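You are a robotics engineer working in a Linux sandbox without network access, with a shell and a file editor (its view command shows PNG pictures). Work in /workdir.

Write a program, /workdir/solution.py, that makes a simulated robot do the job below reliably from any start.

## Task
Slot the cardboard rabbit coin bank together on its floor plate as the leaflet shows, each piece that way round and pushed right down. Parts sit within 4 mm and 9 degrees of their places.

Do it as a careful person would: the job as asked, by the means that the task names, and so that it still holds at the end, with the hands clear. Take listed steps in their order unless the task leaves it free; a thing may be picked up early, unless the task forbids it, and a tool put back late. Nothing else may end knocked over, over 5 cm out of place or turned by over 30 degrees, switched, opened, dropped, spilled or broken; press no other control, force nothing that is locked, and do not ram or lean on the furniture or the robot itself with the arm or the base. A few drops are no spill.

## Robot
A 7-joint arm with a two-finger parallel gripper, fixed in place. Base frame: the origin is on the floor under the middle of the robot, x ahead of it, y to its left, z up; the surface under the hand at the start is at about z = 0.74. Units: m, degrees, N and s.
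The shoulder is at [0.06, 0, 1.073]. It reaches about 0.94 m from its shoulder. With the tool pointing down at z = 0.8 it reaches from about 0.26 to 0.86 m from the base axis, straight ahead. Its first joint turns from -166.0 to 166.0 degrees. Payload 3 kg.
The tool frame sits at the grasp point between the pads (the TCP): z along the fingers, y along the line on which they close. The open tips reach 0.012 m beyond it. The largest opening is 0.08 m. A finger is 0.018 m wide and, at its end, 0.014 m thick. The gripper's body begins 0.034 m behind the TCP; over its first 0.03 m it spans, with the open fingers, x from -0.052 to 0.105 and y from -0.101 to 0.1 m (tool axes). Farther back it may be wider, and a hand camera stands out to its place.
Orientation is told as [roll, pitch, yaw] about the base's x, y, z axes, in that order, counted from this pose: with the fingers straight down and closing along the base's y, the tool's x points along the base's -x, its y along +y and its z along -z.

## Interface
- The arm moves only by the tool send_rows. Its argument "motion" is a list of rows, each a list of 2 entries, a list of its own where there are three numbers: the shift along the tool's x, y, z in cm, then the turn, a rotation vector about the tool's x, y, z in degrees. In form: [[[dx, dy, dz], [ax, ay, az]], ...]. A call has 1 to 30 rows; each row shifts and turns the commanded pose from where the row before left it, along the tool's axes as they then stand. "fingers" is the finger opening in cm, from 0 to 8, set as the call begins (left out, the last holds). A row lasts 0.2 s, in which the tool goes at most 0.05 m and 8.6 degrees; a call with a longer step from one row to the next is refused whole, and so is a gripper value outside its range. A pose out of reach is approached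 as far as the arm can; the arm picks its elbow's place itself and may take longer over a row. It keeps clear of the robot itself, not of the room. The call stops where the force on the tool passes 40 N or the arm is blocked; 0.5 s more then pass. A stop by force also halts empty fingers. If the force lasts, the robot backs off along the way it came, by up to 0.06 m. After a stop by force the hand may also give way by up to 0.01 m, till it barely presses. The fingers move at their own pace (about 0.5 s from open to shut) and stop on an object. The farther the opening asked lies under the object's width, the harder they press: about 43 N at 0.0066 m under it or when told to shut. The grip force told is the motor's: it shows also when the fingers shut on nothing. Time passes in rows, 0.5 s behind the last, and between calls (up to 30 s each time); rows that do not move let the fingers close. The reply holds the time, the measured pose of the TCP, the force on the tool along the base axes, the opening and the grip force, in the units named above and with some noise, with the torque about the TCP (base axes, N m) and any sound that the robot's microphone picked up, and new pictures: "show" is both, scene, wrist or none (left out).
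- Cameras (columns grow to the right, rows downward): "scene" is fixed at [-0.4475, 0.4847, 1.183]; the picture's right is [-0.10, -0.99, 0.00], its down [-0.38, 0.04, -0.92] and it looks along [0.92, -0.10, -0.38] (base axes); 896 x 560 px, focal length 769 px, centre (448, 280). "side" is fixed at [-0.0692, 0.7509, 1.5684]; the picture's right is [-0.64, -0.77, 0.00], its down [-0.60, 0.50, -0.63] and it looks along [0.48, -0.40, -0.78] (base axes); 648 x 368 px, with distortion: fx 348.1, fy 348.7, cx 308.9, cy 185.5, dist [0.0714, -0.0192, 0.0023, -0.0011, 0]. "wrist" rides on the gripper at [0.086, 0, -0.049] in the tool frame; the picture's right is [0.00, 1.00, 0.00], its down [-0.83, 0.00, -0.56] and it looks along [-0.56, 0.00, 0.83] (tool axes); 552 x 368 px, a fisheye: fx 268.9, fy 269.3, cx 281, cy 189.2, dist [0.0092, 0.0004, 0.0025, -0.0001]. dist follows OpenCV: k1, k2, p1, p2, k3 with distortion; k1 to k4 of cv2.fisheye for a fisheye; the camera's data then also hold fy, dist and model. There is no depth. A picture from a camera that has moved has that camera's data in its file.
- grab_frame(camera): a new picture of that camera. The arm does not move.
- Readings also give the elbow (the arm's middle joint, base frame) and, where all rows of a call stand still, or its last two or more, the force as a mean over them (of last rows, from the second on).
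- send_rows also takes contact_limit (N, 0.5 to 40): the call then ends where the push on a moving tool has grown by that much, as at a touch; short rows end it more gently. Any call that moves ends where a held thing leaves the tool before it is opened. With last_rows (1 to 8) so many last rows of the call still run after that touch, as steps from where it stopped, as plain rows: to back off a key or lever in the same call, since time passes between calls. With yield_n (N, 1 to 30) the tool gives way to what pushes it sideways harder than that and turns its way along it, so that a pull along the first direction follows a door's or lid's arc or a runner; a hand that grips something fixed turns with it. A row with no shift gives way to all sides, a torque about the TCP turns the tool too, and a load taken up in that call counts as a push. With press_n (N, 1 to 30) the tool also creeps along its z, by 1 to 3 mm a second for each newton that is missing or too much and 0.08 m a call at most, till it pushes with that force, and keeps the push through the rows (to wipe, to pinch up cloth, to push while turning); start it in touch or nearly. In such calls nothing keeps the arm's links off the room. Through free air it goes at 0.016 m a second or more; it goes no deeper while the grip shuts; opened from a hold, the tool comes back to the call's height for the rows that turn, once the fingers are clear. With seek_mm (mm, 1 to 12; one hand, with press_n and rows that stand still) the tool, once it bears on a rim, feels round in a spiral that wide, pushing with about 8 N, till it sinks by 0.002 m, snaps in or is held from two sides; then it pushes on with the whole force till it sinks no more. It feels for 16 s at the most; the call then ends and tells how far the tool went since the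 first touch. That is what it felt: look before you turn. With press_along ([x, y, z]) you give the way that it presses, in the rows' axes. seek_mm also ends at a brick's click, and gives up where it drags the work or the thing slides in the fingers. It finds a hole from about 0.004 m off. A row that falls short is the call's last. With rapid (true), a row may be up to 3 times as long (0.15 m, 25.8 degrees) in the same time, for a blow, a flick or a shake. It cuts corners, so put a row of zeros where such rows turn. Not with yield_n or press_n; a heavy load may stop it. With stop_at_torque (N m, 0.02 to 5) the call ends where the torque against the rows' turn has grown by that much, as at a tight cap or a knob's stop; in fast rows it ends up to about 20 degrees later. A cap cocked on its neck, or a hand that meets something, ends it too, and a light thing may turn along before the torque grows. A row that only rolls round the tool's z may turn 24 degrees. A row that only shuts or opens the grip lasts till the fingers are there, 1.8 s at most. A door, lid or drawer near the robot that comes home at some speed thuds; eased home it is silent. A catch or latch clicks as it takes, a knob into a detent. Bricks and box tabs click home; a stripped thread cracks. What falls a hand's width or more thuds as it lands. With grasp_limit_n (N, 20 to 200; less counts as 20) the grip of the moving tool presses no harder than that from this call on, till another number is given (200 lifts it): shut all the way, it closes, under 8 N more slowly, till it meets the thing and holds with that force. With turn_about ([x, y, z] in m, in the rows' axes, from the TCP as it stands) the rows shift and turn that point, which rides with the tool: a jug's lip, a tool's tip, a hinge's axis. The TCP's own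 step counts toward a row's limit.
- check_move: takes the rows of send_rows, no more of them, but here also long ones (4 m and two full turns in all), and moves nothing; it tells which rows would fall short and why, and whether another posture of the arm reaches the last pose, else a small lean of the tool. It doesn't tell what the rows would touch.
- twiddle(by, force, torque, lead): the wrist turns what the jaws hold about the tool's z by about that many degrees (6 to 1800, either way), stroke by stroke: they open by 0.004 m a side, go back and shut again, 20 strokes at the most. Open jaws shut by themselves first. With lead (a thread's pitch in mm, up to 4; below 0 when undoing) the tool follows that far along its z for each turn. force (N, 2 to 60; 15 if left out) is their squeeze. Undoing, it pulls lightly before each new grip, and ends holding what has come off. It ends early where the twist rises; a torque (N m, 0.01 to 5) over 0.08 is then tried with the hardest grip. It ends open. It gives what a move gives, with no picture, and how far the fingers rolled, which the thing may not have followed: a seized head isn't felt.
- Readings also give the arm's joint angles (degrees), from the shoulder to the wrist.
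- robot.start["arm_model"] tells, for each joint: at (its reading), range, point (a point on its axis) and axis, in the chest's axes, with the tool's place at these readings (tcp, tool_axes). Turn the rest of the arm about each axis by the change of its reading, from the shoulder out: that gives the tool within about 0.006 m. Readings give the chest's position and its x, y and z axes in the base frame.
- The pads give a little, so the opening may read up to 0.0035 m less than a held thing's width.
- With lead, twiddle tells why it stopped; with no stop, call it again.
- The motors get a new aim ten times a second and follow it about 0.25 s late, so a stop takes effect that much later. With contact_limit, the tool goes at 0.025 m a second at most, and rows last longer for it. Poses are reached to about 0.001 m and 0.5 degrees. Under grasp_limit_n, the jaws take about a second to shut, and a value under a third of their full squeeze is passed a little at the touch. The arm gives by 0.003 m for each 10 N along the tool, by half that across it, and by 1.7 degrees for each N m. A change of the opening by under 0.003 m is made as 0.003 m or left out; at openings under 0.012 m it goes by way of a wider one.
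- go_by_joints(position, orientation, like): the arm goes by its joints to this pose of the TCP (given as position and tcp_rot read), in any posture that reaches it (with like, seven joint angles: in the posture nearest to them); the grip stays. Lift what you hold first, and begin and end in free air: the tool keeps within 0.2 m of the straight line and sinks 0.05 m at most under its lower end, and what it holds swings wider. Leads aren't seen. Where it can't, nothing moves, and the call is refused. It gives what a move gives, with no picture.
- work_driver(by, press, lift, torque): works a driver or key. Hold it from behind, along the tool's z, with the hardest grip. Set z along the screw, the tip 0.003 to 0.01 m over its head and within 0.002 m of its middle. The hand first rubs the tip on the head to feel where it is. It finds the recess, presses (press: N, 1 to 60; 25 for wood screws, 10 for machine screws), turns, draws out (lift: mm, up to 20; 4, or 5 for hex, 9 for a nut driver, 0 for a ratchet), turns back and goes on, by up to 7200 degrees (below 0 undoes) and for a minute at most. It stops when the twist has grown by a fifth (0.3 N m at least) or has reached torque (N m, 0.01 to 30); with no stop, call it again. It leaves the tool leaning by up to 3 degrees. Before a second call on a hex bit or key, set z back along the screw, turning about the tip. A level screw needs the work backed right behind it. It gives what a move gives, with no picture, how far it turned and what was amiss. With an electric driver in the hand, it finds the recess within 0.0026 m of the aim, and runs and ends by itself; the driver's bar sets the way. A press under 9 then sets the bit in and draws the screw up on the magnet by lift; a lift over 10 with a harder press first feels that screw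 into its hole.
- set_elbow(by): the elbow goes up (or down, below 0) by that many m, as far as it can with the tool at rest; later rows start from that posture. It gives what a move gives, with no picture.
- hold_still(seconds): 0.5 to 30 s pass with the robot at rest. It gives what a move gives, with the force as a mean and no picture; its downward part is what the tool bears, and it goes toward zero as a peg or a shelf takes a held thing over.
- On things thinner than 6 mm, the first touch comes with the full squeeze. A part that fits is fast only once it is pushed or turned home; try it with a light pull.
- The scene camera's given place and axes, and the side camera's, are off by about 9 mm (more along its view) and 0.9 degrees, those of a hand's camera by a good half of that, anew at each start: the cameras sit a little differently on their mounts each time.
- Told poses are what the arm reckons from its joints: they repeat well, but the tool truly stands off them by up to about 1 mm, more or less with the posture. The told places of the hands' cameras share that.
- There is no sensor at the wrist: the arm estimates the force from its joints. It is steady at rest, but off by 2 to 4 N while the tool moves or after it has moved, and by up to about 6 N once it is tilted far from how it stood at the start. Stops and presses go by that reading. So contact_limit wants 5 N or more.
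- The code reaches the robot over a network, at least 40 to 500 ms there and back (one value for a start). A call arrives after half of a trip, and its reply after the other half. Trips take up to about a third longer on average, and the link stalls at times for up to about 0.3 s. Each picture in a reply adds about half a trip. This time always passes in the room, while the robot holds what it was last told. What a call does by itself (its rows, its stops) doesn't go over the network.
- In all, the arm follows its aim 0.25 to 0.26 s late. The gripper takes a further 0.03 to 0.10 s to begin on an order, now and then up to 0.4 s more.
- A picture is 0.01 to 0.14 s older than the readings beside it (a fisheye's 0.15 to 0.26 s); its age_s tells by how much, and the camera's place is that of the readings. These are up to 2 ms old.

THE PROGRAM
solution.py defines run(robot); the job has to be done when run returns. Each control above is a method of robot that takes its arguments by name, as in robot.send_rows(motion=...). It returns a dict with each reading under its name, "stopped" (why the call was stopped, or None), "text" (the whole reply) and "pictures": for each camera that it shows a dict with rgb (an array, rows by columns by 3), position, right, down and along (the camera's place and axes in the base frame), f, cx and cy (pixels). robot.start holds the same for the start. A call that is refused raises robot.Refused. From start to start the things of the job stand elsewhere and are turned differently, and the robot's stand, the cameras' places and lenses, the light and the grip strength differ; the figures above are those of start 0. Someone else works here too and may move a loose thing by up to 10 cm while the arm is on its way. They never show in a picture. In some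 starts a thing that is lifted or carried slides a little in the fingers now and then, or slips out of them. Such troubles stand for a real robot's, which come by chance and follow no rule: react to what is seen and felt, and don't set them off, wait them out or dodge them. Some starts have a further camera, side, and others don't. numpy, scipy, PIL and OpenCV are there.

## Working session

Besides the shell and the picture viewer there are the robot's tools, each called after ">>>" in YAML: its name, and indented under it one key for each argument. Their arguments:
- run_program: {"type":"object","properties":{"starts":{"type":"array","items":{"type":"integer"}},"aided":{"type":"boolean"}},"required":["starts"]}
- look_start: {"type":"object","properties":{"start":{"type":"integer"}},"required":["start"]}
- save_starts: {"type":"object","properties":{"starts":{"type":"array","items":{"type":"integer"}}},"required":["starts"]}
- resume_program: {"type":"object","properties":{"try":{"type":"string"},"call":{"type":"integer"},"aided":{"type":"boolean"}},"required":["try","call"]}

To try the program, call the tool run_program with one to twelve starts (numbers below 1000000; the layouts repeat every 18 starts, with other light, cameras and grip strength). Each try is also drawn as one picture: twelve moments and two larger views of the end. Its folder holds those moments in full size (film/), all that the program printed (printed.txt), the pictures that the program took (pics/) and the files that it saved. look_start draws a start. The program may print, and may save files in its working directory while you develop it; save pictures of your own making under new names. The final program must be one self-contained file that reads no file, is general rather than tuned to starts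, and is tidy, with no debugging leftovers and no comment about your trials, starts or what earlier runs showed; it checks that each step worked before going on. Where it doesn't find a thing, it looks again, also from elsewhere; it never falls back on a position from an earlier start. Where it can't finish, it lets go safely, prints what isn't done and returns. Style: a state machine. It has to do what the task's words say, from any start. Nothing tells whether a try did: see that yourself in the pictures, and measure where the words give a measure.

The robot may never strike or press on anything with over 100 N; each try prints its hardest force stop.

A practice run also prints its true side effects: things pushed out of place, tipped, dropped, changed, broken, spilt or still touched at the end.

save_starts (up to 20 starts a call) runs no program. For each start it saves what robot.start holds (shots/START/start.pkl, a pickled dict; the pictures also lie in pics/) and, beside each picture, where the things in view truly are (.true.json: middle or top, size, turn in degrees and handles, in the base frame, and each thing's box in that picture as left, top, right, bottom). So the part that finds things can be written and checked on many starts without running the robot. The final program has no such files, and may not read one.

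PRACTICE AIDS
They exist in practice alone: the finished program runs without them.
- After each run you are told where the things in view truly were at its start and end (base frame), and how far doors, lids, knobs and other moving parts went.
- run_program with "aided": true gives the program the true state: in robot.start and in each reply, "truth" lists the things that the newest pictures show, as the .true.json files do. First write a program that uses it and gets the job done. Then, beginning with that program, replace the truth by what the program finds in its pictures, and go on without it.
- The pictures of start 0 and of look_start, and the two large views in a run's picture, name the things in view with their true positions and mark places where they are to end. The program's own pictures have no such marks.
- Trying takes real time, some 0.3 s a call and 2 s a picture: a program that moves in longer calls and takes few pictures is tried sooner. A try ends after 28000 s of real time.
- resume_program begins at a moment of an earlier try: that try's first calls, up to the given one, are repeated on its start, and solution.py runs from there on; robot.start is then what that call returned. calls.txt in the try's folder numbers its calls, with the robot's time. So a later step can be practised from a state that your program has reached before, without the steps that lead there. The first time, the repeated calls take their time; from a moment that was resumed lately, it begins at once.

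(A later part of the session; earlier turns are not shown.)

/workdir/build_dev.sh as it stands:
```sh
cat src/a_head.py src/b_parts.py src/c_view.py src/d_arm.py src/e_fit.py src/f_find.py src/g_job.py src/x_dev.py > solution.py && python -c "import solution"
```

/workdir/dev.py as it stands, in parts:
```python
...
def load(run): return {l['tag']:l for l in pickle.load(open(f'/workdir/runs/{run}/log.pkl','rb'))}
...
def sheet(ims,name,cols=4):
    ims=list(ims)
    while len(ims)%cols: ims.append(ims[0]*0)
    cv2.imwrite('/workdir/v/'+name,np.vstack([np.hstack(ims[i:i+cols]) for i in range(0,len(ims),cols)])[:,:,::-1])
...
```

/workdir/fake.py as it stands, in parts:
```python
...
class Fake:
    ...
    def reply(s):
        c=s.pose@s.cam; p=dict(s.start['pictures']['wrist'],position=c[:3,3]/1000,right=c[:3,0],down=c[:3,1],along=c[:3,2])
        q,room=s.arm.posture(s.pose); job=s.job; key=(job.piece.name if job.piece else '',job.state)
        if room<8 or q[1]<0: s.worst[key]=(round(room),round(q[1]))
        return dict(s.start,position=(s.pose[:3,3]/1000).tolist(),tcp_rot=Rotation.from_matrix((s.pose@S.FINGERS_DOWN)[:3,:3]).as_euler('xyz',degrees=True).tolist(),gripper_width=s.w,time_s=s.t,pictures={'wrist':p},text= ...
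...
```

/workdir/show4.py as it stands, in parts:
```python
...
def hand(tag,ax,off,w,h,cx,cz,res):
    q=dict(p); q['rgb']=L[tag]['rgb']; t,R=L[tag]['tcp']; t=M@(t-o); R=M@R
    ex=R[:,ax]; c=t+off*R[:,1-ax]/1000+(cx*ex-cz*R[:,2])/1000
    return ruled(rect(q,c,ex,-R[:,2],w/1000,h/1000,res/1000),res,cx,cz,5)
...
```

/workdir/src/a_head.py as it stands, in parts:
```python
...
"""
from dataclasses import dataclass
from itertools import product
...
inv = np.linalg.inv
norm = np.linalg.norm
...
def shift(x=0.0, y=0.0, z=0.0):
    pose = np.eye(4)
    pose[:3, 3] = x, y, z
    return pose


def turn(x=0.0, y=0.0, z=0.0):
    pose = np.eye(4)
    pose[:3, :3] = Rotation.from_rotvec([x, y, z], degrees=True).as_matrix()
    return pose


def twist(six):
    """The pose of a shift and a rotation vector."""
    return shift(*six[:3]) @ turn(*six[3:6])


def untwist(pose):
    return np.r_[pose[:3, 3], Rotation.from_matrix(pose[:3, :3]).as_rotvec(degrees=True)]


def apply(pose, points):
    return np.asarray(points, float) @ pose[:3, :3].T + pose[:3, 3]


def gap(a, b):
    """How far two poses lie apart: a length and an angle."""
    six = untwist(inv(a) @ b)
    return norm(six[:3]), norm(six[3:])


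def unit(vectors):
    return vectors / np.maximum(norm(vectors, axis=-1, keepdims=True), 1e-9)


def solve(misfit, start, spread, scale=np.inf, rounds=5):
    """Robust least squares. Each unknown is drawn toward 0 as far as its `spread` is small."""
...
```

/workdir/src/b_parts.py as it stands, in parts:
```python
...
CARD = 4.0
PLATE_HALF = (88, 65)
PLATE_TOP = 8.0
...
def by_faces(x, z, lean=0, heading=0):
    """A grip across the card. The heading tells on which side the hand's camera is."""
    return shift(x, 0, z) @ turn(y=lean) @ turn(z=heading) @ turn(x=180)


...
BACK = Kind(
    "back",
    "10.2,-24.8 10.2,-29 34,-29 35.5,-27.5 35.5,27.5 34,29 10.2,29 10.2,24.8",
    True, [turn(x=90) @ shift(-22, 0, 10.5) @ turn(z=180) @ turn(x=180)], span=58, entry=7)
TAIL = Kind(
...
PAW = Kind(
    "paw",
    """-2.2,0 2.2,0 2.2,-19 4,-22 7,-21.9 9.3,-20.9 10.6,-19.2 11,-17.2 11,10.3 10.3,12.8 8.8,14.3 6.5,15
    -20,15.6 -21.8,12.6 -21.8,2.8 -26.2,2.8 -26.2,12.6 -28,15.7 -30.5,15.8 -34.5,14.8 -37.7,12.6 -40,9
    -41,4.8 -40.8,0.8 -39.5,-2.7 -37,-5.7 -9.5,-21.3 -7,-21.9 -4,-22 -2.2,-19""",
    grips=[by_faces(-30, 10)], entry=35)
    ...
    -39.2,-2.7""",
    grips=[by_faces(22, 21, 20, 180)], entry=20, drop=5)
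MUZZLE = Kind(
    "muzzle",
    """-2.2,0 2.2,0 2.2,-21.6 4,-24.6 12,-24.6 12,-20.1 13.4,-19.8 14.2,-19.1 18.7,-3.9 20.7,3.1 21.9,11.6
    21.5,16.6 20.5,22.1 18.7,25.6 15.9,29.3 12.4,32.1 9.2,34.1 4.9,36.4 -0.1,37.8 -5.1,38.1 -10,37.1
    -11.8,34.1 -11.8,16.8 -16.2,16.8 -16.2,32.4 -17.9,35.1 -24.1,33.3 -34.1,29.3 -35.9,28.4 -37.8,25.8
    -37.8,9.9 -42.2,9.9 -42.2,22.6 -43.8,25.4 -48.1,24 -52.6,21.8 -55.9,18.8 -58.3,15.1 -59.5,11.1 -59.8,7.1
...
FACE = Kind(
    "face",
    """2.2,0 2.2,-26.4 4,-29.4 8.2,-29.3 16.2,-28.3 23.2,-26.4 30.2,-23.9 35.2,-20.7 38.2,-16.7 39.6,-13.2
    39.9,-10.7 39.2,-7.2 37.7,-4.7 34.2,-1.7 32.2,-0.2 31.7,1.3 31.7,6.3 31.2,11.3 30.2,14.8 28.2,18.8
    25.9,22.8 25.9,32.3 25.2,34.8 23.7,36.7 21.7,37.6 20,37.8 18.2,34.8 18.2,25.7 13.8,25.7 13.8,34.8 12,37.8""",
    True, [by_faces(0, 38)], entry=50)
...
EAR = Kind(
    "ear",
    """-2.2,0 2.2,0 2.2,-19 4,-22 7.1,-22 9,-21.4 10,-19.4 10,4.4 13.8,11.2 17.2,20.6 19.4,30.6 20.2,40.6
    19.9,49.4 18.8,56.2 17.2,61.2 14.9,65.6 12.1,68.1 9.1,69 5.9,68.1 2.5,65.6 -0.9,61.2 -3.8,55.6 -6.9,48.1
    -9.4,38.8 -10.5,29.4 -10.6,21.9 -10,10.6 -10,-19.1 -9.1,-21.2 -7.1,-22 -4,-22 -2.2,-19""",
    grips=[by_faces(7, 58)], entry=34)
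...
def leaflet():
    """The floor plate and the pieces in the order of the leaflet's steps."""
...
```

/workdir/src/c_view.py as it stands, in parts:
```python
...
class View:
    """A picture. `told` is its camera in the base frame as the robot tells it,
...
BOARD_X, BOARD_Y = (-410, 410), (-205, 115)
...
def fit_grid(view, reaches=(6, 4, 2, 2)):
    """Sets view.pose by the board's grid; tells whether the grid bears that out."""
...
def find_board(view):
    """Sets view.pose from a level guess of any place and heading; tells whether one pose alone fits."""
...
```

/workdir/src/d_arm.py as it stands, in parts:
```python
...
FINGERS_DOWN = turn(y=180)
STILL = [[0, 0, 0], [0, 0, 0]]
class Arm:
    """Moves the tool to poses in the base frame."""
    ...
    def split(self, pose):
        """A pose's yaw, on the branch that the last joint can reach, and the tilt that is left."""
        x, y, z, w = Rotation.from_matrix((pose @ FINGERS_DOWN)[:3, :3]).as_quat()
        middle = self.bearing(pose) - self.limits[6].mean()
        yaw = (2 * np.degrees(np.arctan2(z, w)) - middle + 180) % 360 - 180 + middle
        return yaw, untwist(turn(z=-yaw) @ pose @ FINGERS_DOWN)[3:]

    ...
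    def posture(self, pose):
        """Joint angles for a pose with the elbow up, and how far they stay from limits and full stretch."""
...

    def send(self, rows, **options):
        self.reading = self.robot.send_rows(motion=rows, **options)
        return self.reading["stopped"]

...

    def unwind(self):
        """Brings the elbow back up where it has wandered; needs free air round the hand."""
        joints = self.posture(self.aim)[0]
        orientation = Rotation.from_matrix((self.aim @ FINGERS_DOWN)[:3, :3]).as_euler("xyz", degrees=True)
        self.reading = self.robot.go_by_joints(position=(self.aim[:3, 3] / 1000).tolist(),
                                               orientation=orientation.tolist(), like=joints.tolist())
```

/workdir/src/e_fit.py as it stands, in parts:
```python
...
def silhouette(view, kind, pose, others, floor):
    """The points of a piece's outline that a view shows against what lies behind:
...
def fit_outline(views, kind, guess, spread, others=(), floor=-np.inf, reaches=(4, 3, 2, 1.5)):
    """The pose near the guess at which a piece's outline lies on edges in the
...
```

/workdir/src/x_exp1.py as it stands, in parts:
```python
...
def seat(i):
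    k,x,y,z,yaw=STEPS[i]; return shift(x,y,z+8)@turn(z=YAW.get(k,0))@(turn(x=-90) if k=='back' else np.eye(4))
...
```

View /workdir/v/a.png

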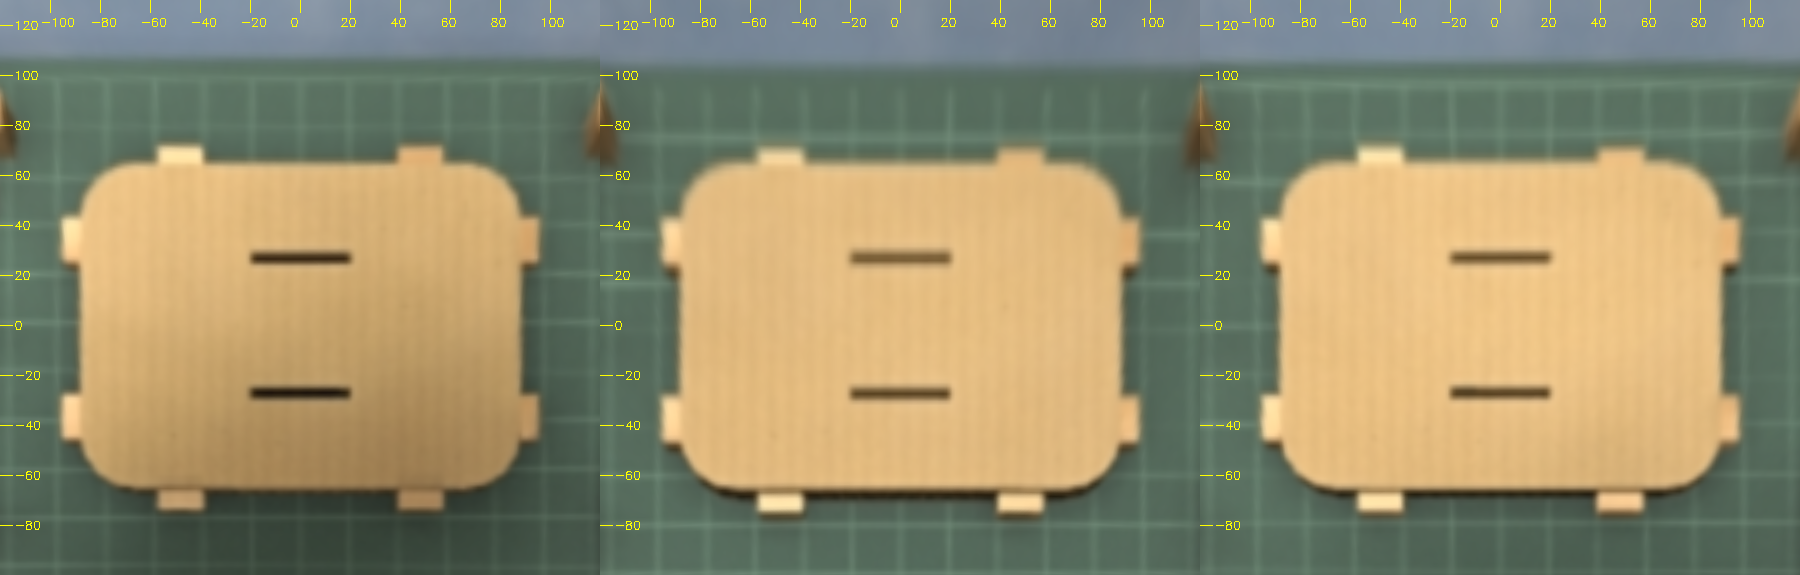

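View /workdir/v/b.png

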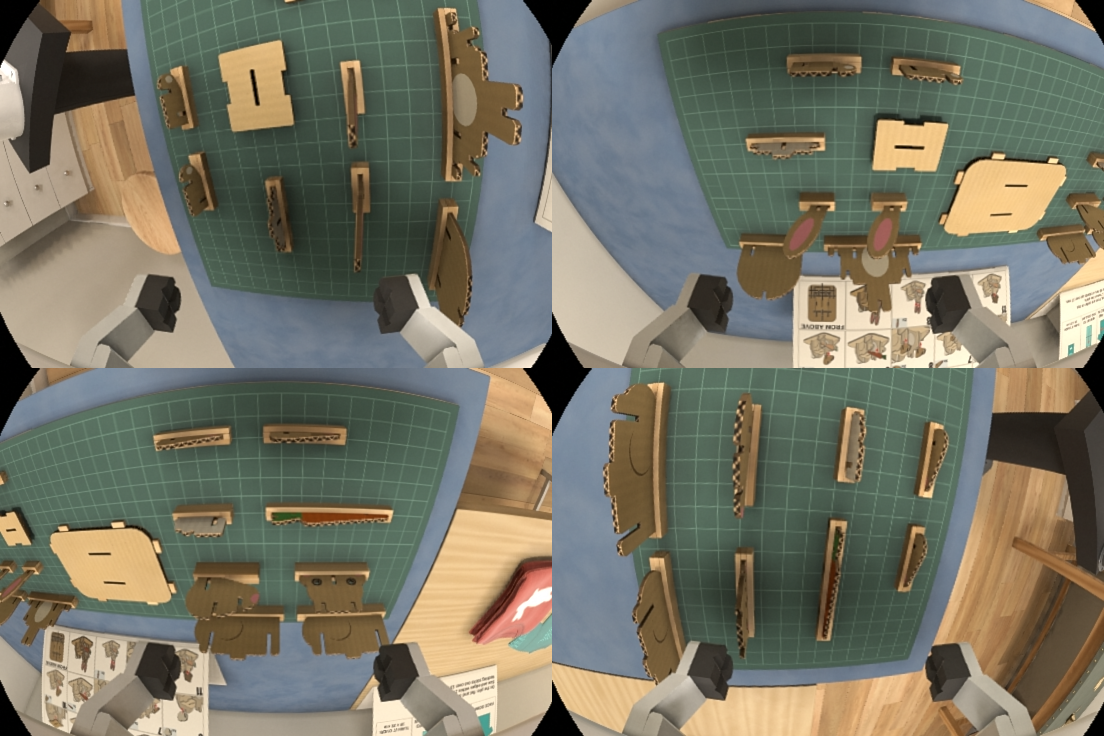

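```bash
cd /workdir && for r in 007_start1 007_start6; do awk '/^== verify/{name=$3" "$4; sub(/ $/,"",name)} /^   verify/{ if (index($0,"verify "name" [")>0) print}' runs/$r/log.txt; echo; tail -22 runs/$r/log.txt | grep verify; echo; done; python - <<'EOF'
from dev import *
L=load('007_start6')
sheet([L[t]['pic']['rgb'] for t in ('6 verify0','6 verify1','10 verify0','10 verify1','15 verify0','15 verify1')],'b.png',2)
EOF
```

```text
   verify far flank [-0.1 -0.   0.   0.7 -0.2 -0. ] 0.96
   verify near flank [ 0.1 -0.1 -0.1  0.7  0.  -0.2] 0.7
   verify chest [ 0.4 -0.5 -0.2 -0.2  0.2  0.1] 0.64
   verify rump [ 0.1 -0.1 -0.1  0.1  0.1 -0. ] 0.57
   verify back [ 0.2 -0.4 -0.9  2.1 -0.2 -0.7] 0.8
   verify tail [-0.4 -0.2 -0.2 -0.5  0.4 -0.8] 0.67
   verify far foot [ 0.1 -0.1 -0.1  0.2 -0.   3.4] 0.69
   verify near foot [ 0.5 -0.  -0.1  0.6 -0.4  0.4] 0.7
   verify far paw [ 0.2  0.  -0.1  0.2 -0.4 -0. ] 0.74
   verify near paw [-0.3  0.2 -0.1  0.3 -0.8 -0.3] 0.55
   verify carrot [ 0.3  0.8 -0.6 -0.6 -0.7 -0.3] 0.53
   verify muzzle [-0.7 -0.2 -0.3  0.5 -1.4  1. ] 0.71
   verify face [ 1.  -1.5 -0.7  1.8  0.3 -0.2] 0.68
   verify whiskers [ 2.5 -1.8 -1.8  1.8  2.1 -2.5] 0.36
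   verify far ear [-1.4 -0.7 -0.9 -1.2 -1.2  0. ] 0.88
   verify near ear [-2.5 -0.9 -0.5  0.4 -1.4 -1.6] 0.62

   pic 15 verify0 off aim [-0.2 -0.2  1.  -0.   0.2 -0.2]
   pic 15 verify1 off aim [ 0.1  0.3  0.7  0.2  0.4 -0.1]
   verify far flank [-0.  -0.  -0.   0.4 -0.2 -0.6] 0.67
   verify near flank [ 0.  -0.  -0.1  0.6  0.3  0.4] 0.76
   verify chest [-0.1  0.1 -0.   0.8  0.4  1.5] 0.51
   verify rump [-0.1  0.  -0.3 -0.8 -0.2  0.5] 0.69
   verify back [-0.  -0.3 -0.7  1.8 -0.6 -0.2] 0.8
   verify tail [-0.  -0.3 -0.2 -0.3  0.1 -1.2] 0.54
   verify far foot [ 0.1 -0.1 -0.1  0.2 -0.   3.4] 0.0
   verify near foot [ 0.6 -0.4 -0.2  0.7 -0.9  5.2] 0.3
   verify far paw [ 0.1  0.  -0.2  0.2 -1.4 -0.6] 0.5
   verify near paw [-0.7 -0.5 -0.5  0.6 -2.  -0.5] 0.52
   verify carrot [ 0.3  1.2 -0.7 -0.7 -1.6  0.5] 0.6
   verify muzzle [-1.2 -0.2 -0.4  1.3 -2.4 -0.2] 0.62
   verify face [ 1.1 -1.1 -0.6  2.7 -0.4 -0.3] 0.5
   verify whiskers [ 2.5 -1.7 -1.9  1.7  2.9 -1.3] 0.41
   verify far ear [-1.5 -0.9 -0.8 -0.  -0.6 -1. ] 0.72
   verify near ear [-2.5 -0.9 -0.5  0.4 -1.4 -1.6] 0.62

   verify far flank [ 0.4 -0.2  0.2  0.5  0.1 -0.1] 0.99
   verify near flank [ 0.6 -0.1 -0.3  1.   0.3  0.1] 0.66
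   verify chest [-0.5 -0.1 -0.3  0.  -0.2 -0.1] 0.76
   verify rump [-0.5  0.  -0.4  0.2 -0.7  0. ] 0.69
   verify back [ 0.3 -0.3 -0.9  1.9 -0.2 -0.7] 0.73
   verify tail [-0.1 -0.1 -0.2 -0.3  1.1 -1.2] 0.75
   verify far foot [ 0.1 -0.1 -0.1  0.  -0.7  6.5] 0.37
   verify near foot [ 0.2 -0.3 -0.1  0.7 -0.   0.3] 0.72
   verify far paw [-0.2 -0.1 -0.3  0.2 -0.8  1.1] 0.73
   verify near paw [-0.3  0.1 -0.1  0.2 -1.1  0.8] 0.59
   verify carrot [-0.4  0.6 -0.9 -1.9 -1.  -0.1] 0.57
   verify muzzle [-0.3 -0.2 -0.   0.1 -1.3 -0.2] 0.81
   verify face [ 0.7 -0.8 -0.4  1.6  0.1 -0.6] 0.73
   verify whiskers [ 1.9 -0.9 -1.4  1.5  1.  -1.5] 0.39
   verify far ear [-0.3 -0.6 -0.4  0.3 -1.2 -0.8] 0.94
   verify near ear [-2.2 -1.2 -0.6  2.  -1.5 -2. ] 0.55

   pic 15 verify0 off aim [-0.1 -0.6 -1.  -0.2  0.1 -0.1]
   pic 15 verify1 off aim [-0.2 -0.1 -1.1 -0.   0.2  0.1]
   verify far flank [ 0.  -0.  -0.   0.3  0.4  1.4] 0.5
   verify near flank [ 0.1 -0.   0.   0.2  0.2  0.3] 0.79
   verify chest [-0.  -0.  -0.   0.3  0.4  1.3] 0.6
   verify rump [-0.1  0.3 -0.2 -0.8 -0.2  0.6] 0.67
   verify back [-0.  -0.4 -1.2  2.2 -0.2 -0.7] 0.81
   verify tail [ 0.3 -0.1 -0.2 -0.2  0.7 -0.8] 0.61
   verify far foot [ 0.1 -0.1 -0.1  0.  -0.7  6.5] 0.0
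   verify near foot [ 0.4 -0.7 -0.3  0.9 -0.5  6.4] 0.42
   verify far paw [ 0.1 -0.  -0.2  0.2 -0.5 -1.3] 0.0
   verify near paw [-0.2  0.  -0.2  0.5 -1.5 -0.2] 0.55
   verify carrot [-0.3  1.  -0.9 -2.4 -1.4 -0.3] 0.62
   verify muzzle [-0.7 -0.2 -0.3  1.2 -1.8 -0.2] 0.71
   verify face [ 0.9 -0.8 -0.3  1.8  0.2 -0.3] 0.66
   verify whiskers [ 1.8 -0.9 -1.3  1.6  0.8  0. ] 0.36
   verify far ear [-0.7 -1.  -0.4  1.2 -1.6 -0.6] 0.76
   verify near ear [-2.2 -1.2 -0.6  2.  -1.5 -2. ] 0.55
```

View /workdir/v/b.png

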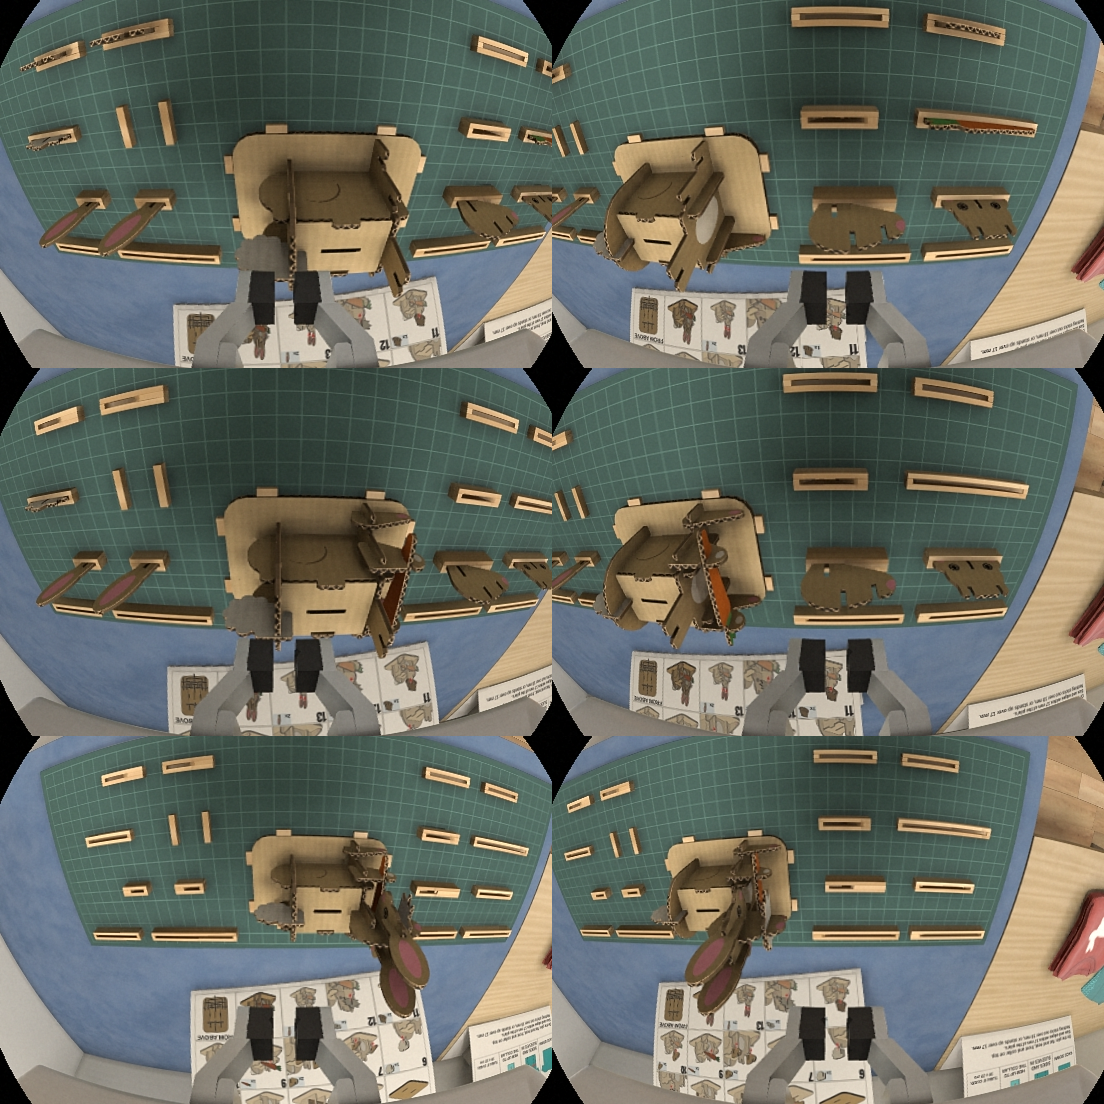

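```bash
cd /workdir && python - <<'EOF'
import re
s=open('src/d_arm.py').read()
a=s.index("    def send(self, rows"); b=s.index("    def unwind")
s=s[:a]+'''    def row_to(self, pose):
        """The row that leads the aim to a pose, rounded as the robot takes it."""
        six = untwist(inv(self.aim) @ pose)
        step, swing = (six[:3] / 10).round(2), six[3:].round(2)
        self.aim = self.aim @ shift(*10 * step) @ turn(*swing)
        return [step.tolist(), swing.tolist()]

    def rows_to(self, goal, step):
        origin = self.aim
        (yaw0, tilt0), (yaw1, tilt1) = self.split(origin), self.split(goal)
        way = goal[:3, 3] - origin[:3, 3]
        swing = np.hypot(yaw1 - yaw0, norm(tilt1 - tilt0))
        count = int(np.ceil(max(norm(way) / step, swing / 7.5) - 0.02))
        return [self.row_to(shift(*origin[:3, 3] + part * way) @ turn(z=yaw0 + part * (yaw1 - yaw0))
                            @ turn(*tilt0 + part * (tilt1 - tilt0)) @ FINGERS_DOWN)
                for part in np.arange(1, count + 1) / max(count, 1)]

    def move(self, *legs, show="none", **options):
        """Goes straight from pose to pose, each leg given as (pose, mm a row); tells why it ended early, if it did."""
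        rows = [row for goal, step in legs for row in self.rows_to(goal, step)]
        if show != "none":
            rows += [STILL] * 3
        calls = [rows[first:first + 30] for first in range(0, len(rows), 30)] or [[STILL]]
        for call in calls:
            self.reading = self.robot.send_rows(motion=call, show=show if call is calls[-1] else "none", **options)
            why = self.reading["stopped"] or ("out of reach" in self.reading["text"] and "out of reach")
            if why:
                self.aim = self.pose
                return why
        return None

'''+s[b:]
open('src/d_arm.py','w').write(s)
s=open('src/b_parts.py').read()
s=s.replace("shift(-22, 0, 10.5)","shift(-22, 0, 10)")
open('src/b_parts.py','w').write(s)
EOF
cat > src/g_job.py <<'EOF'


# ---------------------------------------------------------------- the job

FAST, SLOW, CREEP = 45, 8, 2
BOARD_HEIGHT = 747
EASY_REACH = 645
STANDING = (2, 0.3, 0.15, 0.3, 1, 0.3)
LYING = (2, 0.15, 2, 0.3, 3, 0.3)
SEATED = (0.3, 0.3, 0.3, 1, 1, 3)
PROBES = [(0, 0), (0, 0.7), (0, -0.7), (1.2, 0), (-1.2, 0), (0, 1.4), (0, -1.4)]
TRIES = 5


class Surprise(Exception):
    """Something did not go as planned; the job goes on by way of the state `recover`."""


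def upright(heading):
    return turn(z=heading) @ turn(x=180)


def raised(pose, height):
    return shift(z=max(height - pose[2, 3], 0)) @ pose


def middle(kind, pose):
    return apply(pose, (kind.rim.min(0) + kind.rim.max(0)) / 2)


class Job:
    """The state machine. Each state is a method that returns the next one."""

    def __init__(self, robot):
        self.robot, self.arm = robot, Arm(robot)
        self.pieces = leaflet()
        self.start_view = View(robot.start["pictures"]["wrist"], self.arm.pose, self.arm.opening)
        self.camera = inv(self.arm.pose) @ self.start_view.told
        self.mount = np.eye(4)
        self.board = None
        self.drawn = 0.0
        self.piece = self.grip = self.hold = None
        self.setbacks = 0

    def run(self):
        state = self.locate
        while state:
            self.enter(state)  #DBG
            try:
                state = state()
            except Surprise as surprise:
                print(f"{state.__name__}, {self.piece.name if self.piece else 'board'}: {str(surprise)[:60]}")
                self.setbacks += 1
                state = self.recover if self.setbacks <= TRIES else None

    # ------------------------------------------------------------ moving and looking

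    @property
    def here(self):
        return inv(self.board) @ self.arm.pose

    @property
    def aim(self):
        return inv(self.board) @ self.arm.aim

    def bodies(self, but=None):
        return [(piece.kind, piece.pose) for piece in self.pieces if piece.pose is not None and piece is not but]

    def room(self, pose):
        return self.arm.posture(self.board @ pose)[1]

    def feel(self, *legs, **options):
        """A move that may end early; tells why it did."""
        return self.arm.move(*[(self.board @ pose, step) for pose, step in legs], **options)

    def go(self, *legs, **options):
        why = self.feel(*legs, **options)
        if why:
            raise Surprise(why)

    def clear_height(self, start, goal):
        """How high the tool has to be to pass over all that stands near its way."""
        way = np.linspace(start[:2, 3], goal[:2, 3], 12)
        top = 115 if any(piece.pose is None for piece in self.pieces) else 40
        for kind, pose in self.bodies(self.piece if self.hold is not None else None):
            rim = apply(pose, kind.rim)
            if norm(rim[::8, None, :2] - way, axis=2).min() < 140:
                top = max(top, rim[:, 2].max())
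        hanging = 14
        if self.hold is not None:
            hanging = max(hanging, *(tool[2, 3] - apply(tool @ self.hold, self.piece.kind.rim)[:, 2].min()
                                     for tool in (start, goal)))
        return top + hanging + 25

    def way_to(self, goal):
        height = self.clear_height(self.aim, goal)
        return [(raised(self.aim, height), FAST), (raised(goal, height), FAST), (goal, 30)]

    def picture(self, *legs, **options):
        self.go(*legs, show="wrist", **options)
        view = View(self.arm.reading["pictures"]["wrist"], self.arm.pose, self.arm.opening)
        view.pose = inv(self.board) @ view.told @ self.mount
        return view

    def look(self, *legs, **options):
        """Moves, takes a picture and sets the board's place by it; a change has to show twice."""
        view = self.picture(*legs, **options)
        for _ in range(3):
            expected = view.pose
            if fit_grid(view):
                self.board = view.told @ self.mount @ inv(view.pose)
                if gap(expected, view.pose)[0] < 3:
                    return view
            view = self.picture()
        raise Surprise("the board is not where it was")

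    def eye(self, place, heading, target=None):
        """The tool's pose with the camera at a place; with a target, leaned most of the way toward it."""
        pose = upright(heading)
        if target is not None:
            axis = np.cross((pose @ self.camera)[:3, 2], unit(np.subtract(target, place)))
            pose = turn(*np.degrees(axis) * 0.8) @ pose
        return shift(*place - (pose @ self.camera @ self.mount)[:3, 3]) @ pose

    def reachable(self, poses):
        return max(poses, key=lambda pose: min(self.room(pose), 8))

    def eyes_on(self, piece, pose, floor):
        """Tool poses round a piece, those that show most of it first."""
        centre, rated = middle(piece.kind, pose), []
        for heading in range(-195, 106, 30):
            eye = self.eye(centre + apply(turn(z=heading), (150, 0, 130)), heading)
            eye = raised(eye, self.clear_height(eye, eye))
            view = copy(self.start_view)
            view.pose = eye @ self.camera
            _, _, tangent, _ = silhouette(view, piece.kind, pose, self.bodies(piece), floor)
            facing = abs(unit(view.pose[:3, 3] - centre) @ pose[:3, 1])
            rated.append((norm(tangent, axis=1).sum() * facing, eye))
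        rated.sort(key=lambda item: -item[0])
        return (eye for _, eye in rated if self.room(eye) > 8)

    # ------------------------------------------------------------ finding the board and the kit

    def locate(self):
        view = self.start_view
        view.pose = shift(z=-BOARD_HEIGHT) @ view.told
        if not find_board(view):
            raise Surprise("no board")
        self.board = view.told @ inv(view.pose)
        return self.calibrate

    def overview(self, tool):
        view = self.picture(*self.way_to(tool))
        return view if find_board(view) else None

    def calibrate(self):
        """Finds how the camera sits on the hand. Views between which only the wrist rolls count most."""
        spot = shift(0, -110, 175)
        stands = [(spot @ upright(heading), 1) for heading in (-180, -90, 0)]
        stands += [(spot @ turn(x=lean) @ upright(-90), 0.4) for lean in (30, -20)]
        views = [(self.overview(tool), weight) for tool, weight in stands]

        def misfit(x):
            return np.concatenate([
                untwist(inv(self.board @ twist(x[6:]) @ view.pose) @ view.told @ twist(x[:6]))
                * (1, 1, 1, 5, 5, 5) * weight for view, weight in views if view])

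        x = solve(misfit, np.zeros(12), 100)
        self.mount, self.board = twist(x[:6]), self.board @ twist(x[6:])
        return self.draw_nearer

    def slide_board(self, edge, height, by):
        """Slides the board along its y, with both fingertips at a height behind an edge."""
        way = np.sign(by)
        touch = shift(0, edge - 9 * way, height + 12) @ upright(-90)
        behind = shift(y=-7 * way) @ touch
        self.look(*self.way_to(shift(0, 0, 30) @ behind), fingers=8)
        before = self.board
        self.go((behind, 4), contact_limit=10)
        end = shift(y=by - 5 * way) @ touch
        self.go((shift(y=by) @ touch, 4), (end, SLOW), (shift(z=30) @ end, SLOW))
        self.find_again()
        self.drawn -= (inv(before) @ self.board)[1, 3]

    def find_again(self):
        for x, y, z in ((0, -150, 230), (0, -150, 330), (150, -200, 330), (-150, -200, 330)):
            tool = shift(x, y, z) @ upright(-90)
            view = self.overview(raised(tool, self.clear_height(tool, tool)))
            if view:
                self.board = view.told @ self.mount @ inv(view.pose)
                return
        raise Surprise("the board is not in sight")

    def draw_nearer(self):
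        too_far = -apply(inv(self.board), self.arm.points[1])[1] - EASY_REACH
        if too_far > 5:
            self.slide_board(PLATE_HALF[1] + 8, 2.5, -min(too_far, 45))
        return self.survey

    def survey(self):
        eyes = []
        for side, heading in ((1, 180), (-1, 0)):
            far = [((190 * side, y, 220), heading, (240 * side, -90, 20)) for y in (70, 40, 10, -20)]
            near = [((230 * side, y, 200), -90, (230 * side, -60, 20)) for y in (-290, -260, -230)]
            eyes += [near, far] if side < 0 else [far, near]
        views = [self.look(*self.way_to(self.reachable([self.eye(*eye) for eye in options]))) for options in eyes]
        self.find_pieces(views)
        return self.choose

    # ------------------------------------------------------------ one piece

    def choose(self):
        piece = self.piece = next((piece for piece in self.pieces if not piece.seated), None)
        if piece is None:
            return self.push_back
        if abs(self.arm.reading["joint angles"][2]) > 40:
            self.go((raised(self.aim, self.clear_height(self.aim, self.aim) + 50), FAST))
            self.arm.unwind()
        self.grip = max(piece.kind.grips, key=lambda grip: min(
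            self.room(shift(z=60) @ piece.pose @ grip), self.room(piece.pose @ grip), self.room(piece.seat @ grip), 8))
        return self.inspect

    @property
    def wide(self):
        return (self.piece.kind.span + 11.5) / 10

    @property
    def holding(self):
        return self.hold is not None and -3.6 < self.arm.opening - self.piece.kind.span < 1.5

    def inspect(self):
        piece = self.piece
        toward = (piece.pose @ self.grip)[:3, 0]
        heading = np.degrees(np.arctan2(toward[1], toward[0]))
        centre = middle(piece.kind, piece.pose)
        if piece.kind.span > CARD:
            place = centre + apply(turn(z=heading), (130, 0, 140))
        else:
            place = centre + apply(turn(z=heading), (60, 0, 140)) + (0, -np.sign(centre[1] + 40) * 130, 0)
        eye = self.eye(place, heading)
        view = self.look(*self.way_to(raised(eye, self.clear_height(eye, eye))), fingers=self.wide)
        lying = piece.kind is BACK
        pose, share = fit_outline([view], piece.kind, piece.pose, LYING if lying else STANDING,
                                  self.bodies(piece), 0 if lying else 14)
        self.note("inspect", piece.pose, pose, share)  #DBG
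        if share < 0.25:
            raise Surprise("not where it was")
        piece.pose = pose
        return self.grasp

    def grasp(self):
        piece = self.piece
        self.look(*self.way_to(shift(z=25) @ piece.pose @ self.grip))
        self.go((piece.pose @ self.grip, 5), contact_limit=10)
        squeeze = 20 if piece.kind.span > CARD else 200
        if self.feel(fingers=0, grasp_limit_n=squeeze):
            self.go(fingers=0)
        self.look()  #DBG
        off = untwist(inv(self.here) @ piece.pose @ self.grip)
        self.hold = twist(off * (1, 0, 1, 0, 1, 0)) @ inv(self.grip)
        if not self.holding:
            raise Surprise("not in the fingers")
        return self.carry

    def place(self):
        """The piece's seat as the pieces that it slots into really stand."""
        piece, planned, real = self.piece, [], []
        for other in self.pieces:
            if other.name in piece.into:
                foot = apply(other.seat, apply(inv(other.seat), piece.seat[:3, 3]) * (1, 0, 1))
                joint = [foot, foot + (0, 0, piece.kind.entry)]
                planned += list(apply(inv(piece.seat), joint))
                real += list(apply(other.pose @ inv(other.seat), joint))
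        six = solve(lambda six: (apply(piece.seat @ twist(six), planned) - real).ravel(), np.zeros(6), 20, rounds=2)
        return piece.seat @ twist(six)

    def carry_over(self, pose, height):
        """Lifts the piece out of where it is and takes it to a height over a pose."""
        lifted = shift(z=25) @ self.aim
        goal = shift(z=height) @ pose @ inv(self.hold)
        clear = self.clear_height(self.aim, goal)
        self.look((lifted, SLOW), (raised(lifted, clear), FAST), (raised(goal, clear), FAST), (goal, 25))
        if not self.holding:
            raise Surprise("it left the fingers")

    def lower(self, place, height, end):
        """Feels the piece down toward a place, a little aside where it is blocked; tells whether it got there."""
        tool = place @ inv(self.hold)
        along = place[:3, 0] if self.piece.kind.span == CARD else tool[:3, 0]
        up = place[:3, abs(place[2, :3]).argmax()]
        up = up * np.sign(up[2])
        for x, y in PROBES:
            aside = x * along + y * np.cross(up, along)
            back = (shift(*up * 3) @ self.aim, SLOW) if x or y else (self.aim, SLOW)
            self.go(back, (shift(*aside + up * (height + 3)) @ tool, SLOW))
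            self.feel((shift(*aside + up * (end or -2.5)) @ tool, CREEP), contact_limit=8)
            height = (self.here - tool)[:3, 3] @ up
            self.note("lower", shift(*aside) @ tool, self.here, height)  #DBG
            if not self.holding:
                raise Surprise("it left the fingers")
            if height < end + 2.2:
                return True
        return False

    def let_go(self):
        span = self.piece.kind.span
        self.go(fingers=(span + (8 if span > CARD else 4.5)) / 10)
        self.hold = None
        self.go((shift(z=30) @ self.aim, SLOW))

    def carry(self):
        self.carry_over(self.place(), self.piece.kind.entry + 10)
        return self.insert

    def insert(self):
        kind = self.piece.kind
        if not self.lower(self.place(), kind.entry, kind.drop):
            raise Surprise("blocked")
        return self.release

    def release(self):
        piece = self.piece
        if not piece.into[0] in ("muzzle", "face"):
            self.go((shift(z=piece.kind.drop) @ self.place() @ inv(self.hold), SLOW))
        else:
            self.go((shift(z=piece.kind.drop) @ piece.seat @ inv(self.hold), SLOW))
        piece.pose = self.place()
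        self.let_go()
        return self.press if piece.kind.drop else self.verify

    def press(self):
        """Pushes down, with shut fingertips, a piece that the hand could not take all the way."""
        piece = self.piece
        top = piece.kind.rim[abs(piece.kind.rim[:, 0]) < 2, 2].max()
        touch = shift(*apply(piece.pose, (0, 0, top))) @ turn(y=-25) @ upright(180) @ shift(z=-12)
        self.look(*self.way_to(touch @ shift(z=-15)), fingers=0)
        self.feel((shift(z=-5) @ touch, CREEP), contact_limit=8)
        self.note("press", touch, self.here, 0)  #DBG
        self.go((touch @ shift(z=-25), SLOW))
        return self.verify

    def verify(self):
        piece = self.piece
        eyes = self.eyes_on(piece, piece.pose, PLATE_TOP + 1)
        views = [self.look(*self.way_to(next(eyes)))]
        if piece.kind in (MUZZLE, FACE, PAW):
            views.append(self.look(*self.way_to(next(eyes))))
        piece.seated = True
        self.setbacks = 0
        for other in self.pieces[1:]:
            if other is piece or (other.seated and other.kind in (PAW, MUZZLE, FACE)):
                pose, share = fit_outline(views, other.kind, other.pose, SEATED, self.bodies(other), PLATE_TOP + 1)
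                self.note("verify " + other.name, other.seat, pose, share)  #DBG
                if share > 0.5 and other.kind in (PAW, MUZZLE, FACE):
                    other.pose = pose
        return self.choose

    # ------------------------------------------------------------ setbacks

    def recover(self):
        if not self.holding:
            self.hold = None
            self.go(fingers=max(self.arm.opening / 10, self.wide if self.piece else 0))
        self.go((shift(z=self.piece.kind.entry + 10 if self.piece else 30) @ self.aim, SLOW))
        self.find_again()
        return self.put_back if self.holding else self.survey

    def put_back(self):
        """Returns the piece to its holder, where it can be seen and gripped anew."""
        piece = self.piece
        self.carry_over(piece.pose, 35)
        self.lower(piece.pose, 25, 0)
        self.let_go()
        return self.survey

    def push_back(self):
        for _ in range(2):
            if self.drawn > 3:
                self.slide_board(BOARD_Y[0], -4.5, self.drawn)
        self.go((raised(self.aim, 330), FAST))
        return None
EOF
sed -i 's/^from dataclasses import dataclass/from copy import copy\nfrom dataclasses import dataclass/' src/a_head.py
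cat > src/x_dev.py <<'EOF'

import pickle,sys
np.set_printoptions(precision=1,suppress=True,linewidth=200)
SRC=[(-180,80,16),(-325,80,16),(185,80,16),(325,80,16),(165,-80,10),(-160,-80,16),(-160,-160,10),(-260,-160,10),(160,-160,10),(250,-160,10),(-290,-80,10),(-175,0,20),(-300,0,16),(290,-80,10),(185,0,16),(270,0,16)]
def rest(k,i):
    u,v,h=SRC[i]
    if k is BACK: return shift(u,v,12)@turn(x=-90)
    if k is EAR: return shift(u-10.7,v,25)@turn(y=14.7)
    o=k.corners; return shift(u-(o[:,0].min()+o[:,0].max())/2,v,2-o[:,1].min())
class Spy:
    def __init__(s,robot,job): s.robot=robot; s.job=job; s.start=robot.start; s.Refused=robot.Refused
    def go_by_joints(s,**o): s.job.say('   joints'); return s.robot.go_by_joints(**o)
    def send_rows(s,motion,**o):
        j=s.job
        if j.state in('carry',) and o.get('show')=='wrist' and SCENE: o['show']='both'
        R=s.robot.send_rows(motion=motion,**o)
        j.say('   call',len(motion),{k:v for k,v in o.items() if v!='none'},'t',R['time_s'],'F',R['wrist_force'],'w',R['gripper_width'],R['grasp_force'],'j',R['joint angles'],'STOP '+R['stopped'] if R['stopped'] else '',
              [l for l in R['text'].split('\n') if l.split(':')[0] not in ('time_s','position','tcp_rot','wrist_force','wrist_torque','gripper_width','grasp_force','joint angles','elbow',"joints allow a turn about the tool's z of",'chest position','chest axes','truth') and not l.startswith('stopped')] or '')
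        return R
SCENE=False
class Dev(Job):
    def __init__(s,robot):
        s.log=[]; s.lines=[]; s.state='start'; s.count={}
        super().__init__(Spy(robot,s))
    def say(s,*a): s.lines.append(' '.join(str(x) for x in a)[:700])
    def enter(s,state): s.state=state.__name__; s.say('==',s.state,s.piece.name if s.piece else '')
    def note(s,tag,a,b,q): s.say('  ',tag,untwist(inv(a)@b),round(float(q),2))
    def picture(s,*a,**o):
        v=super().picture(*a,**o); R=s.arm.reading
        i=s.pieces.index(s.piece)-1 if s.piece else -1; key='%d %s'%(i,s.state); n=s.count[key]=s.count.get(key,-1)+1
        s.log.append(dict(tag=key+str(n),pic=R['pictures']['wrist'],scene=R['pictures'].get('scene'),tool=s.arm.pose,aim=s.arm.aim,opening=s.arm.opening,view=v,pred=v.pose,E=s.mount,joints=R['joint angles'],truth=R.get('truth'),hold=s.hold,grip=s.grip,time=R['time_s'],poses=[p.pose for p in s.pieces],seated=[p.seated for p in s.pieces]))
        s.say('   pic',key+str(n),'off aim',untwist(inv(s.arm.aim)@s.arm.pose))
        return v
    def find_pieces(s,views):
        for i,p in enumerate(s.pieces[1:]):
            if not p.seated: p.pose=rest(p.kind,i)
        for i,p in enumerate(s.pieces[1:]):
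            if p.seated: continue
            ly=p.kind is BACK
            P,q=fit_outline(views,p.kind,p.pose,LYING if ly else STANDING,s.bodies(p),0 if ly else 14); s.note('survey '+p.name,p.pose,P,q); p.pose=P
def run(robot):
    x=Dev(robot)
    try: x.run()
    finally:
        for l in x.log: l['pose']=l.pop('view').pose
        pickle.dump(x.log,open('log.pkl','wb')); open('log.txt','w').write('\n'.join(x.lines))
        print('E',untwist(x.mount),'drawn',round(x.drawn,1),'probes',sum(l.startswith('   lower') for l in x.lines)-sum(l.startswith(('== insert','== put_back')) for l in x.lines))
EOF
sed -i "s/            if 'press_n' in o: s.job.true=.*/            if s.job.state in('draw_nearer','push_back') and s.pose[2,3]<747+16 and abs(d[0])>.3 and abs(d[0])<.41: s.job.true=S.shift(*s.pose[:3,:3]@(8.6*np.array(d)))@s.job.true/" fake.py
sh build_dev.sh && python fake.py 0 4 6
```

```text
0 t 544 pics 94 drawn 0 {('', 'calibrate'): (-90, -4), ('', 'survey'): (20, -6), ('near foot', 'verify'): (24, -2), ('near paw', 'verify'): (27, 0), ('carrot', 'inspect'): (1, 35), ('carrot', 'press'): (-12, 24), ('far ear', 'inspect'): (22, 0), ('near ear', 'verify'): (36, -7), ('', 'push_back'): (42, -13)}
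4 t 564 pics 98 drawn 0 {('carrot', 'inspect'): (5, 52), ('carrot', 'press'): (-4, 38), ('', 'push_back'): (46, -9)}
6 t 545 pics 94 drawn 0 {('carrot', 'press'): (-2, 38)}
```

```bash
cd /workdir && sed -i "s/s.worst\[key\]=(round(room),round(q\[1\]))/s.worst[key]=(round(room),q.round().astype(int).tolist())/; s/if room<8 or q\[1\]<0:/if room<8:/" fake.py && sed -i 's/@ turn(y=-25) @ upright(180)/@ turn(y=-15) @ upright(180)/' src/g_job.py && sh build_dev.sh && python fake.py 0 4 6 2 16; python -c "
import pickle
s=pickle.load(open('shots/0/start.pkl','rb')); print(s['arm_model']['range'])"
```

```text
0 t 544 pics 94 drawn 0 {('', 'calibrate'): (-90, [56, -4, 5, 165, 34, -13, -19]), ('carrot', 'inspect'): (1, [72, 35, 0, 100, 0, 45, 118]), ('carrot', 'press'): (-3, [61, 21, -1, 123, -21, 41, 122])}
4 t 563 pics 98 drawn 0 {('carrot', 'inspect'): (5, [69, 52, 0, 69, 0, 59, 114]), ('carrot', 'press'): (4, [59, 35, -2, 100, -18, 50, 115])}
6 t 544 pics 94 drawn 0 {('carrot', 'press'): (7, [54, 36, -2, 101, -19, 46, 112])}
2 t 545 pics 94 drawn 0 {('carrot', 'inspect'): (8, [66, 40, 0, 92, 0, 48, 111]), ('carrot', 'press'): (5, [55, 28, -2, 114, -21, 43, 114])}
16 t 538 pics 94 drawn 0 {('carrot', 'inspect'): (1, [73, 56, 0, 60, 0, 63, 118]), ('carrot', 'press'): (0, [64, 36, -2, 97, -17, 53, 119])}
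[[-164.0, 164.0], [-99.0, 99.0], [-164.0, 164.0], [6.0, 174.0], [-164.0, 164.0], [-33.0, 179.0], [-209.0, 119.0]]
```

```bash
cd /workdir && grep -n "job.true" fake.py; python - <<'EOF'
s=open('src/g_job.py').read()
s=s.replace("@ turn(y=-15) @ upright(180)","@ turn(y=-15) @ upright(0)")
s=s.replace('''        spot = shift(0, -110, 175)
        stands = [(spot @ upright(heading), 1) for heading in (-180, -90, 0)]
        stands += [(spot @ turn(x=lean) @ upright(-90), 0.4) for lean in (30, -20)]
''','''        spot = shift(0, -100, 175)
        stands = [(spot @ upright(heading), 1) for heading in (-180, -90, 0)]
        stands += [(spot @ shift(y=2.5 * lean) @ turn(x=lean) @ upright(-90), 0.4) for lean in (-22, 28)]
''')
a=s.index("        toward = (piece.pose @ self.grip)[:3, 0]"); b=s.index("        pose, share = fit_outline([view], piece.kind")
s=s[:a]+'''        lying = piece.kind is BACK
        view = self.look(*self.way_to(next(self.eyes_on(piece, piece.pose, 0 if lying else 14))), fingers=self.wide)
'''+s[b:]
s=s.replace("return (eye for _, eye in rated if self.room(eye) > 8)","return (eye for _, eye in rated if (eye @ self.camera)[1, 3] < BOARD_Y[1] + 25 and self.room(eye) > 8)")
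s=s.replace("range(-195, 106, 30)","range(-210, 121, 30)")
open('src/g_job.py','w').write(s)
s=open('src/b_parts.py').read()
s=s.replace("grips=[by_faces(22, 21, 20, 180)]","grips=[by_faces(22, 21, 20, 180), by_faces(22, 21, 20)]")
open('src/b_parts.py','w').write(s)
EOF
cat shots/4/pics/*scene.true.json | python -c "
import json,sys
for t in json.load(sys.stdin): print(t) if 'rabbit' not in t['name'] and 'foot' not in t['name'] and 'paw' not in t['name'] else 0"
python - <<'EOF'
import sys; sys.path.insert(0,'/workdir')
from dev import *
L=load('007_start6')
sheet([L[t]['pic']['rgb'] for t in ('0 grasp0','2 grasp0','6 carry0','14 carry0')],'b.png',2)
for t in ('0 grasp0','2 grasp0','6 carry0','14 carry0'): print(L[t]['pose'][:3,3])
EOF
```

```text
18:            if s.job.state in('draw_nearer','push_back') and s.pose[2,3]<747+16 and abs(d[0])>.3 and abs(d[0])<.41: s.job.true=S.shift(*s.pose[:3,:3]@(8.6*np.array(d)))@s.job.true
[-92.25  80.33 161.92]
[280.93  81.66 191.43]
[ -9.95  51.76 170.44]
[ 44.35  18.9  312.33]Traceback (most recent call last):
  File "<string>", line 3, in <module>
    for t in json.load(sys.stdin): print(t) if 'rabbit' not in t['name'] and 'foot' not in t['name'] and 'paw' not in t['name'] else 0
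                                                               ~^^^^^^^^
TypeError: string indices must be integers, not 'str'
```

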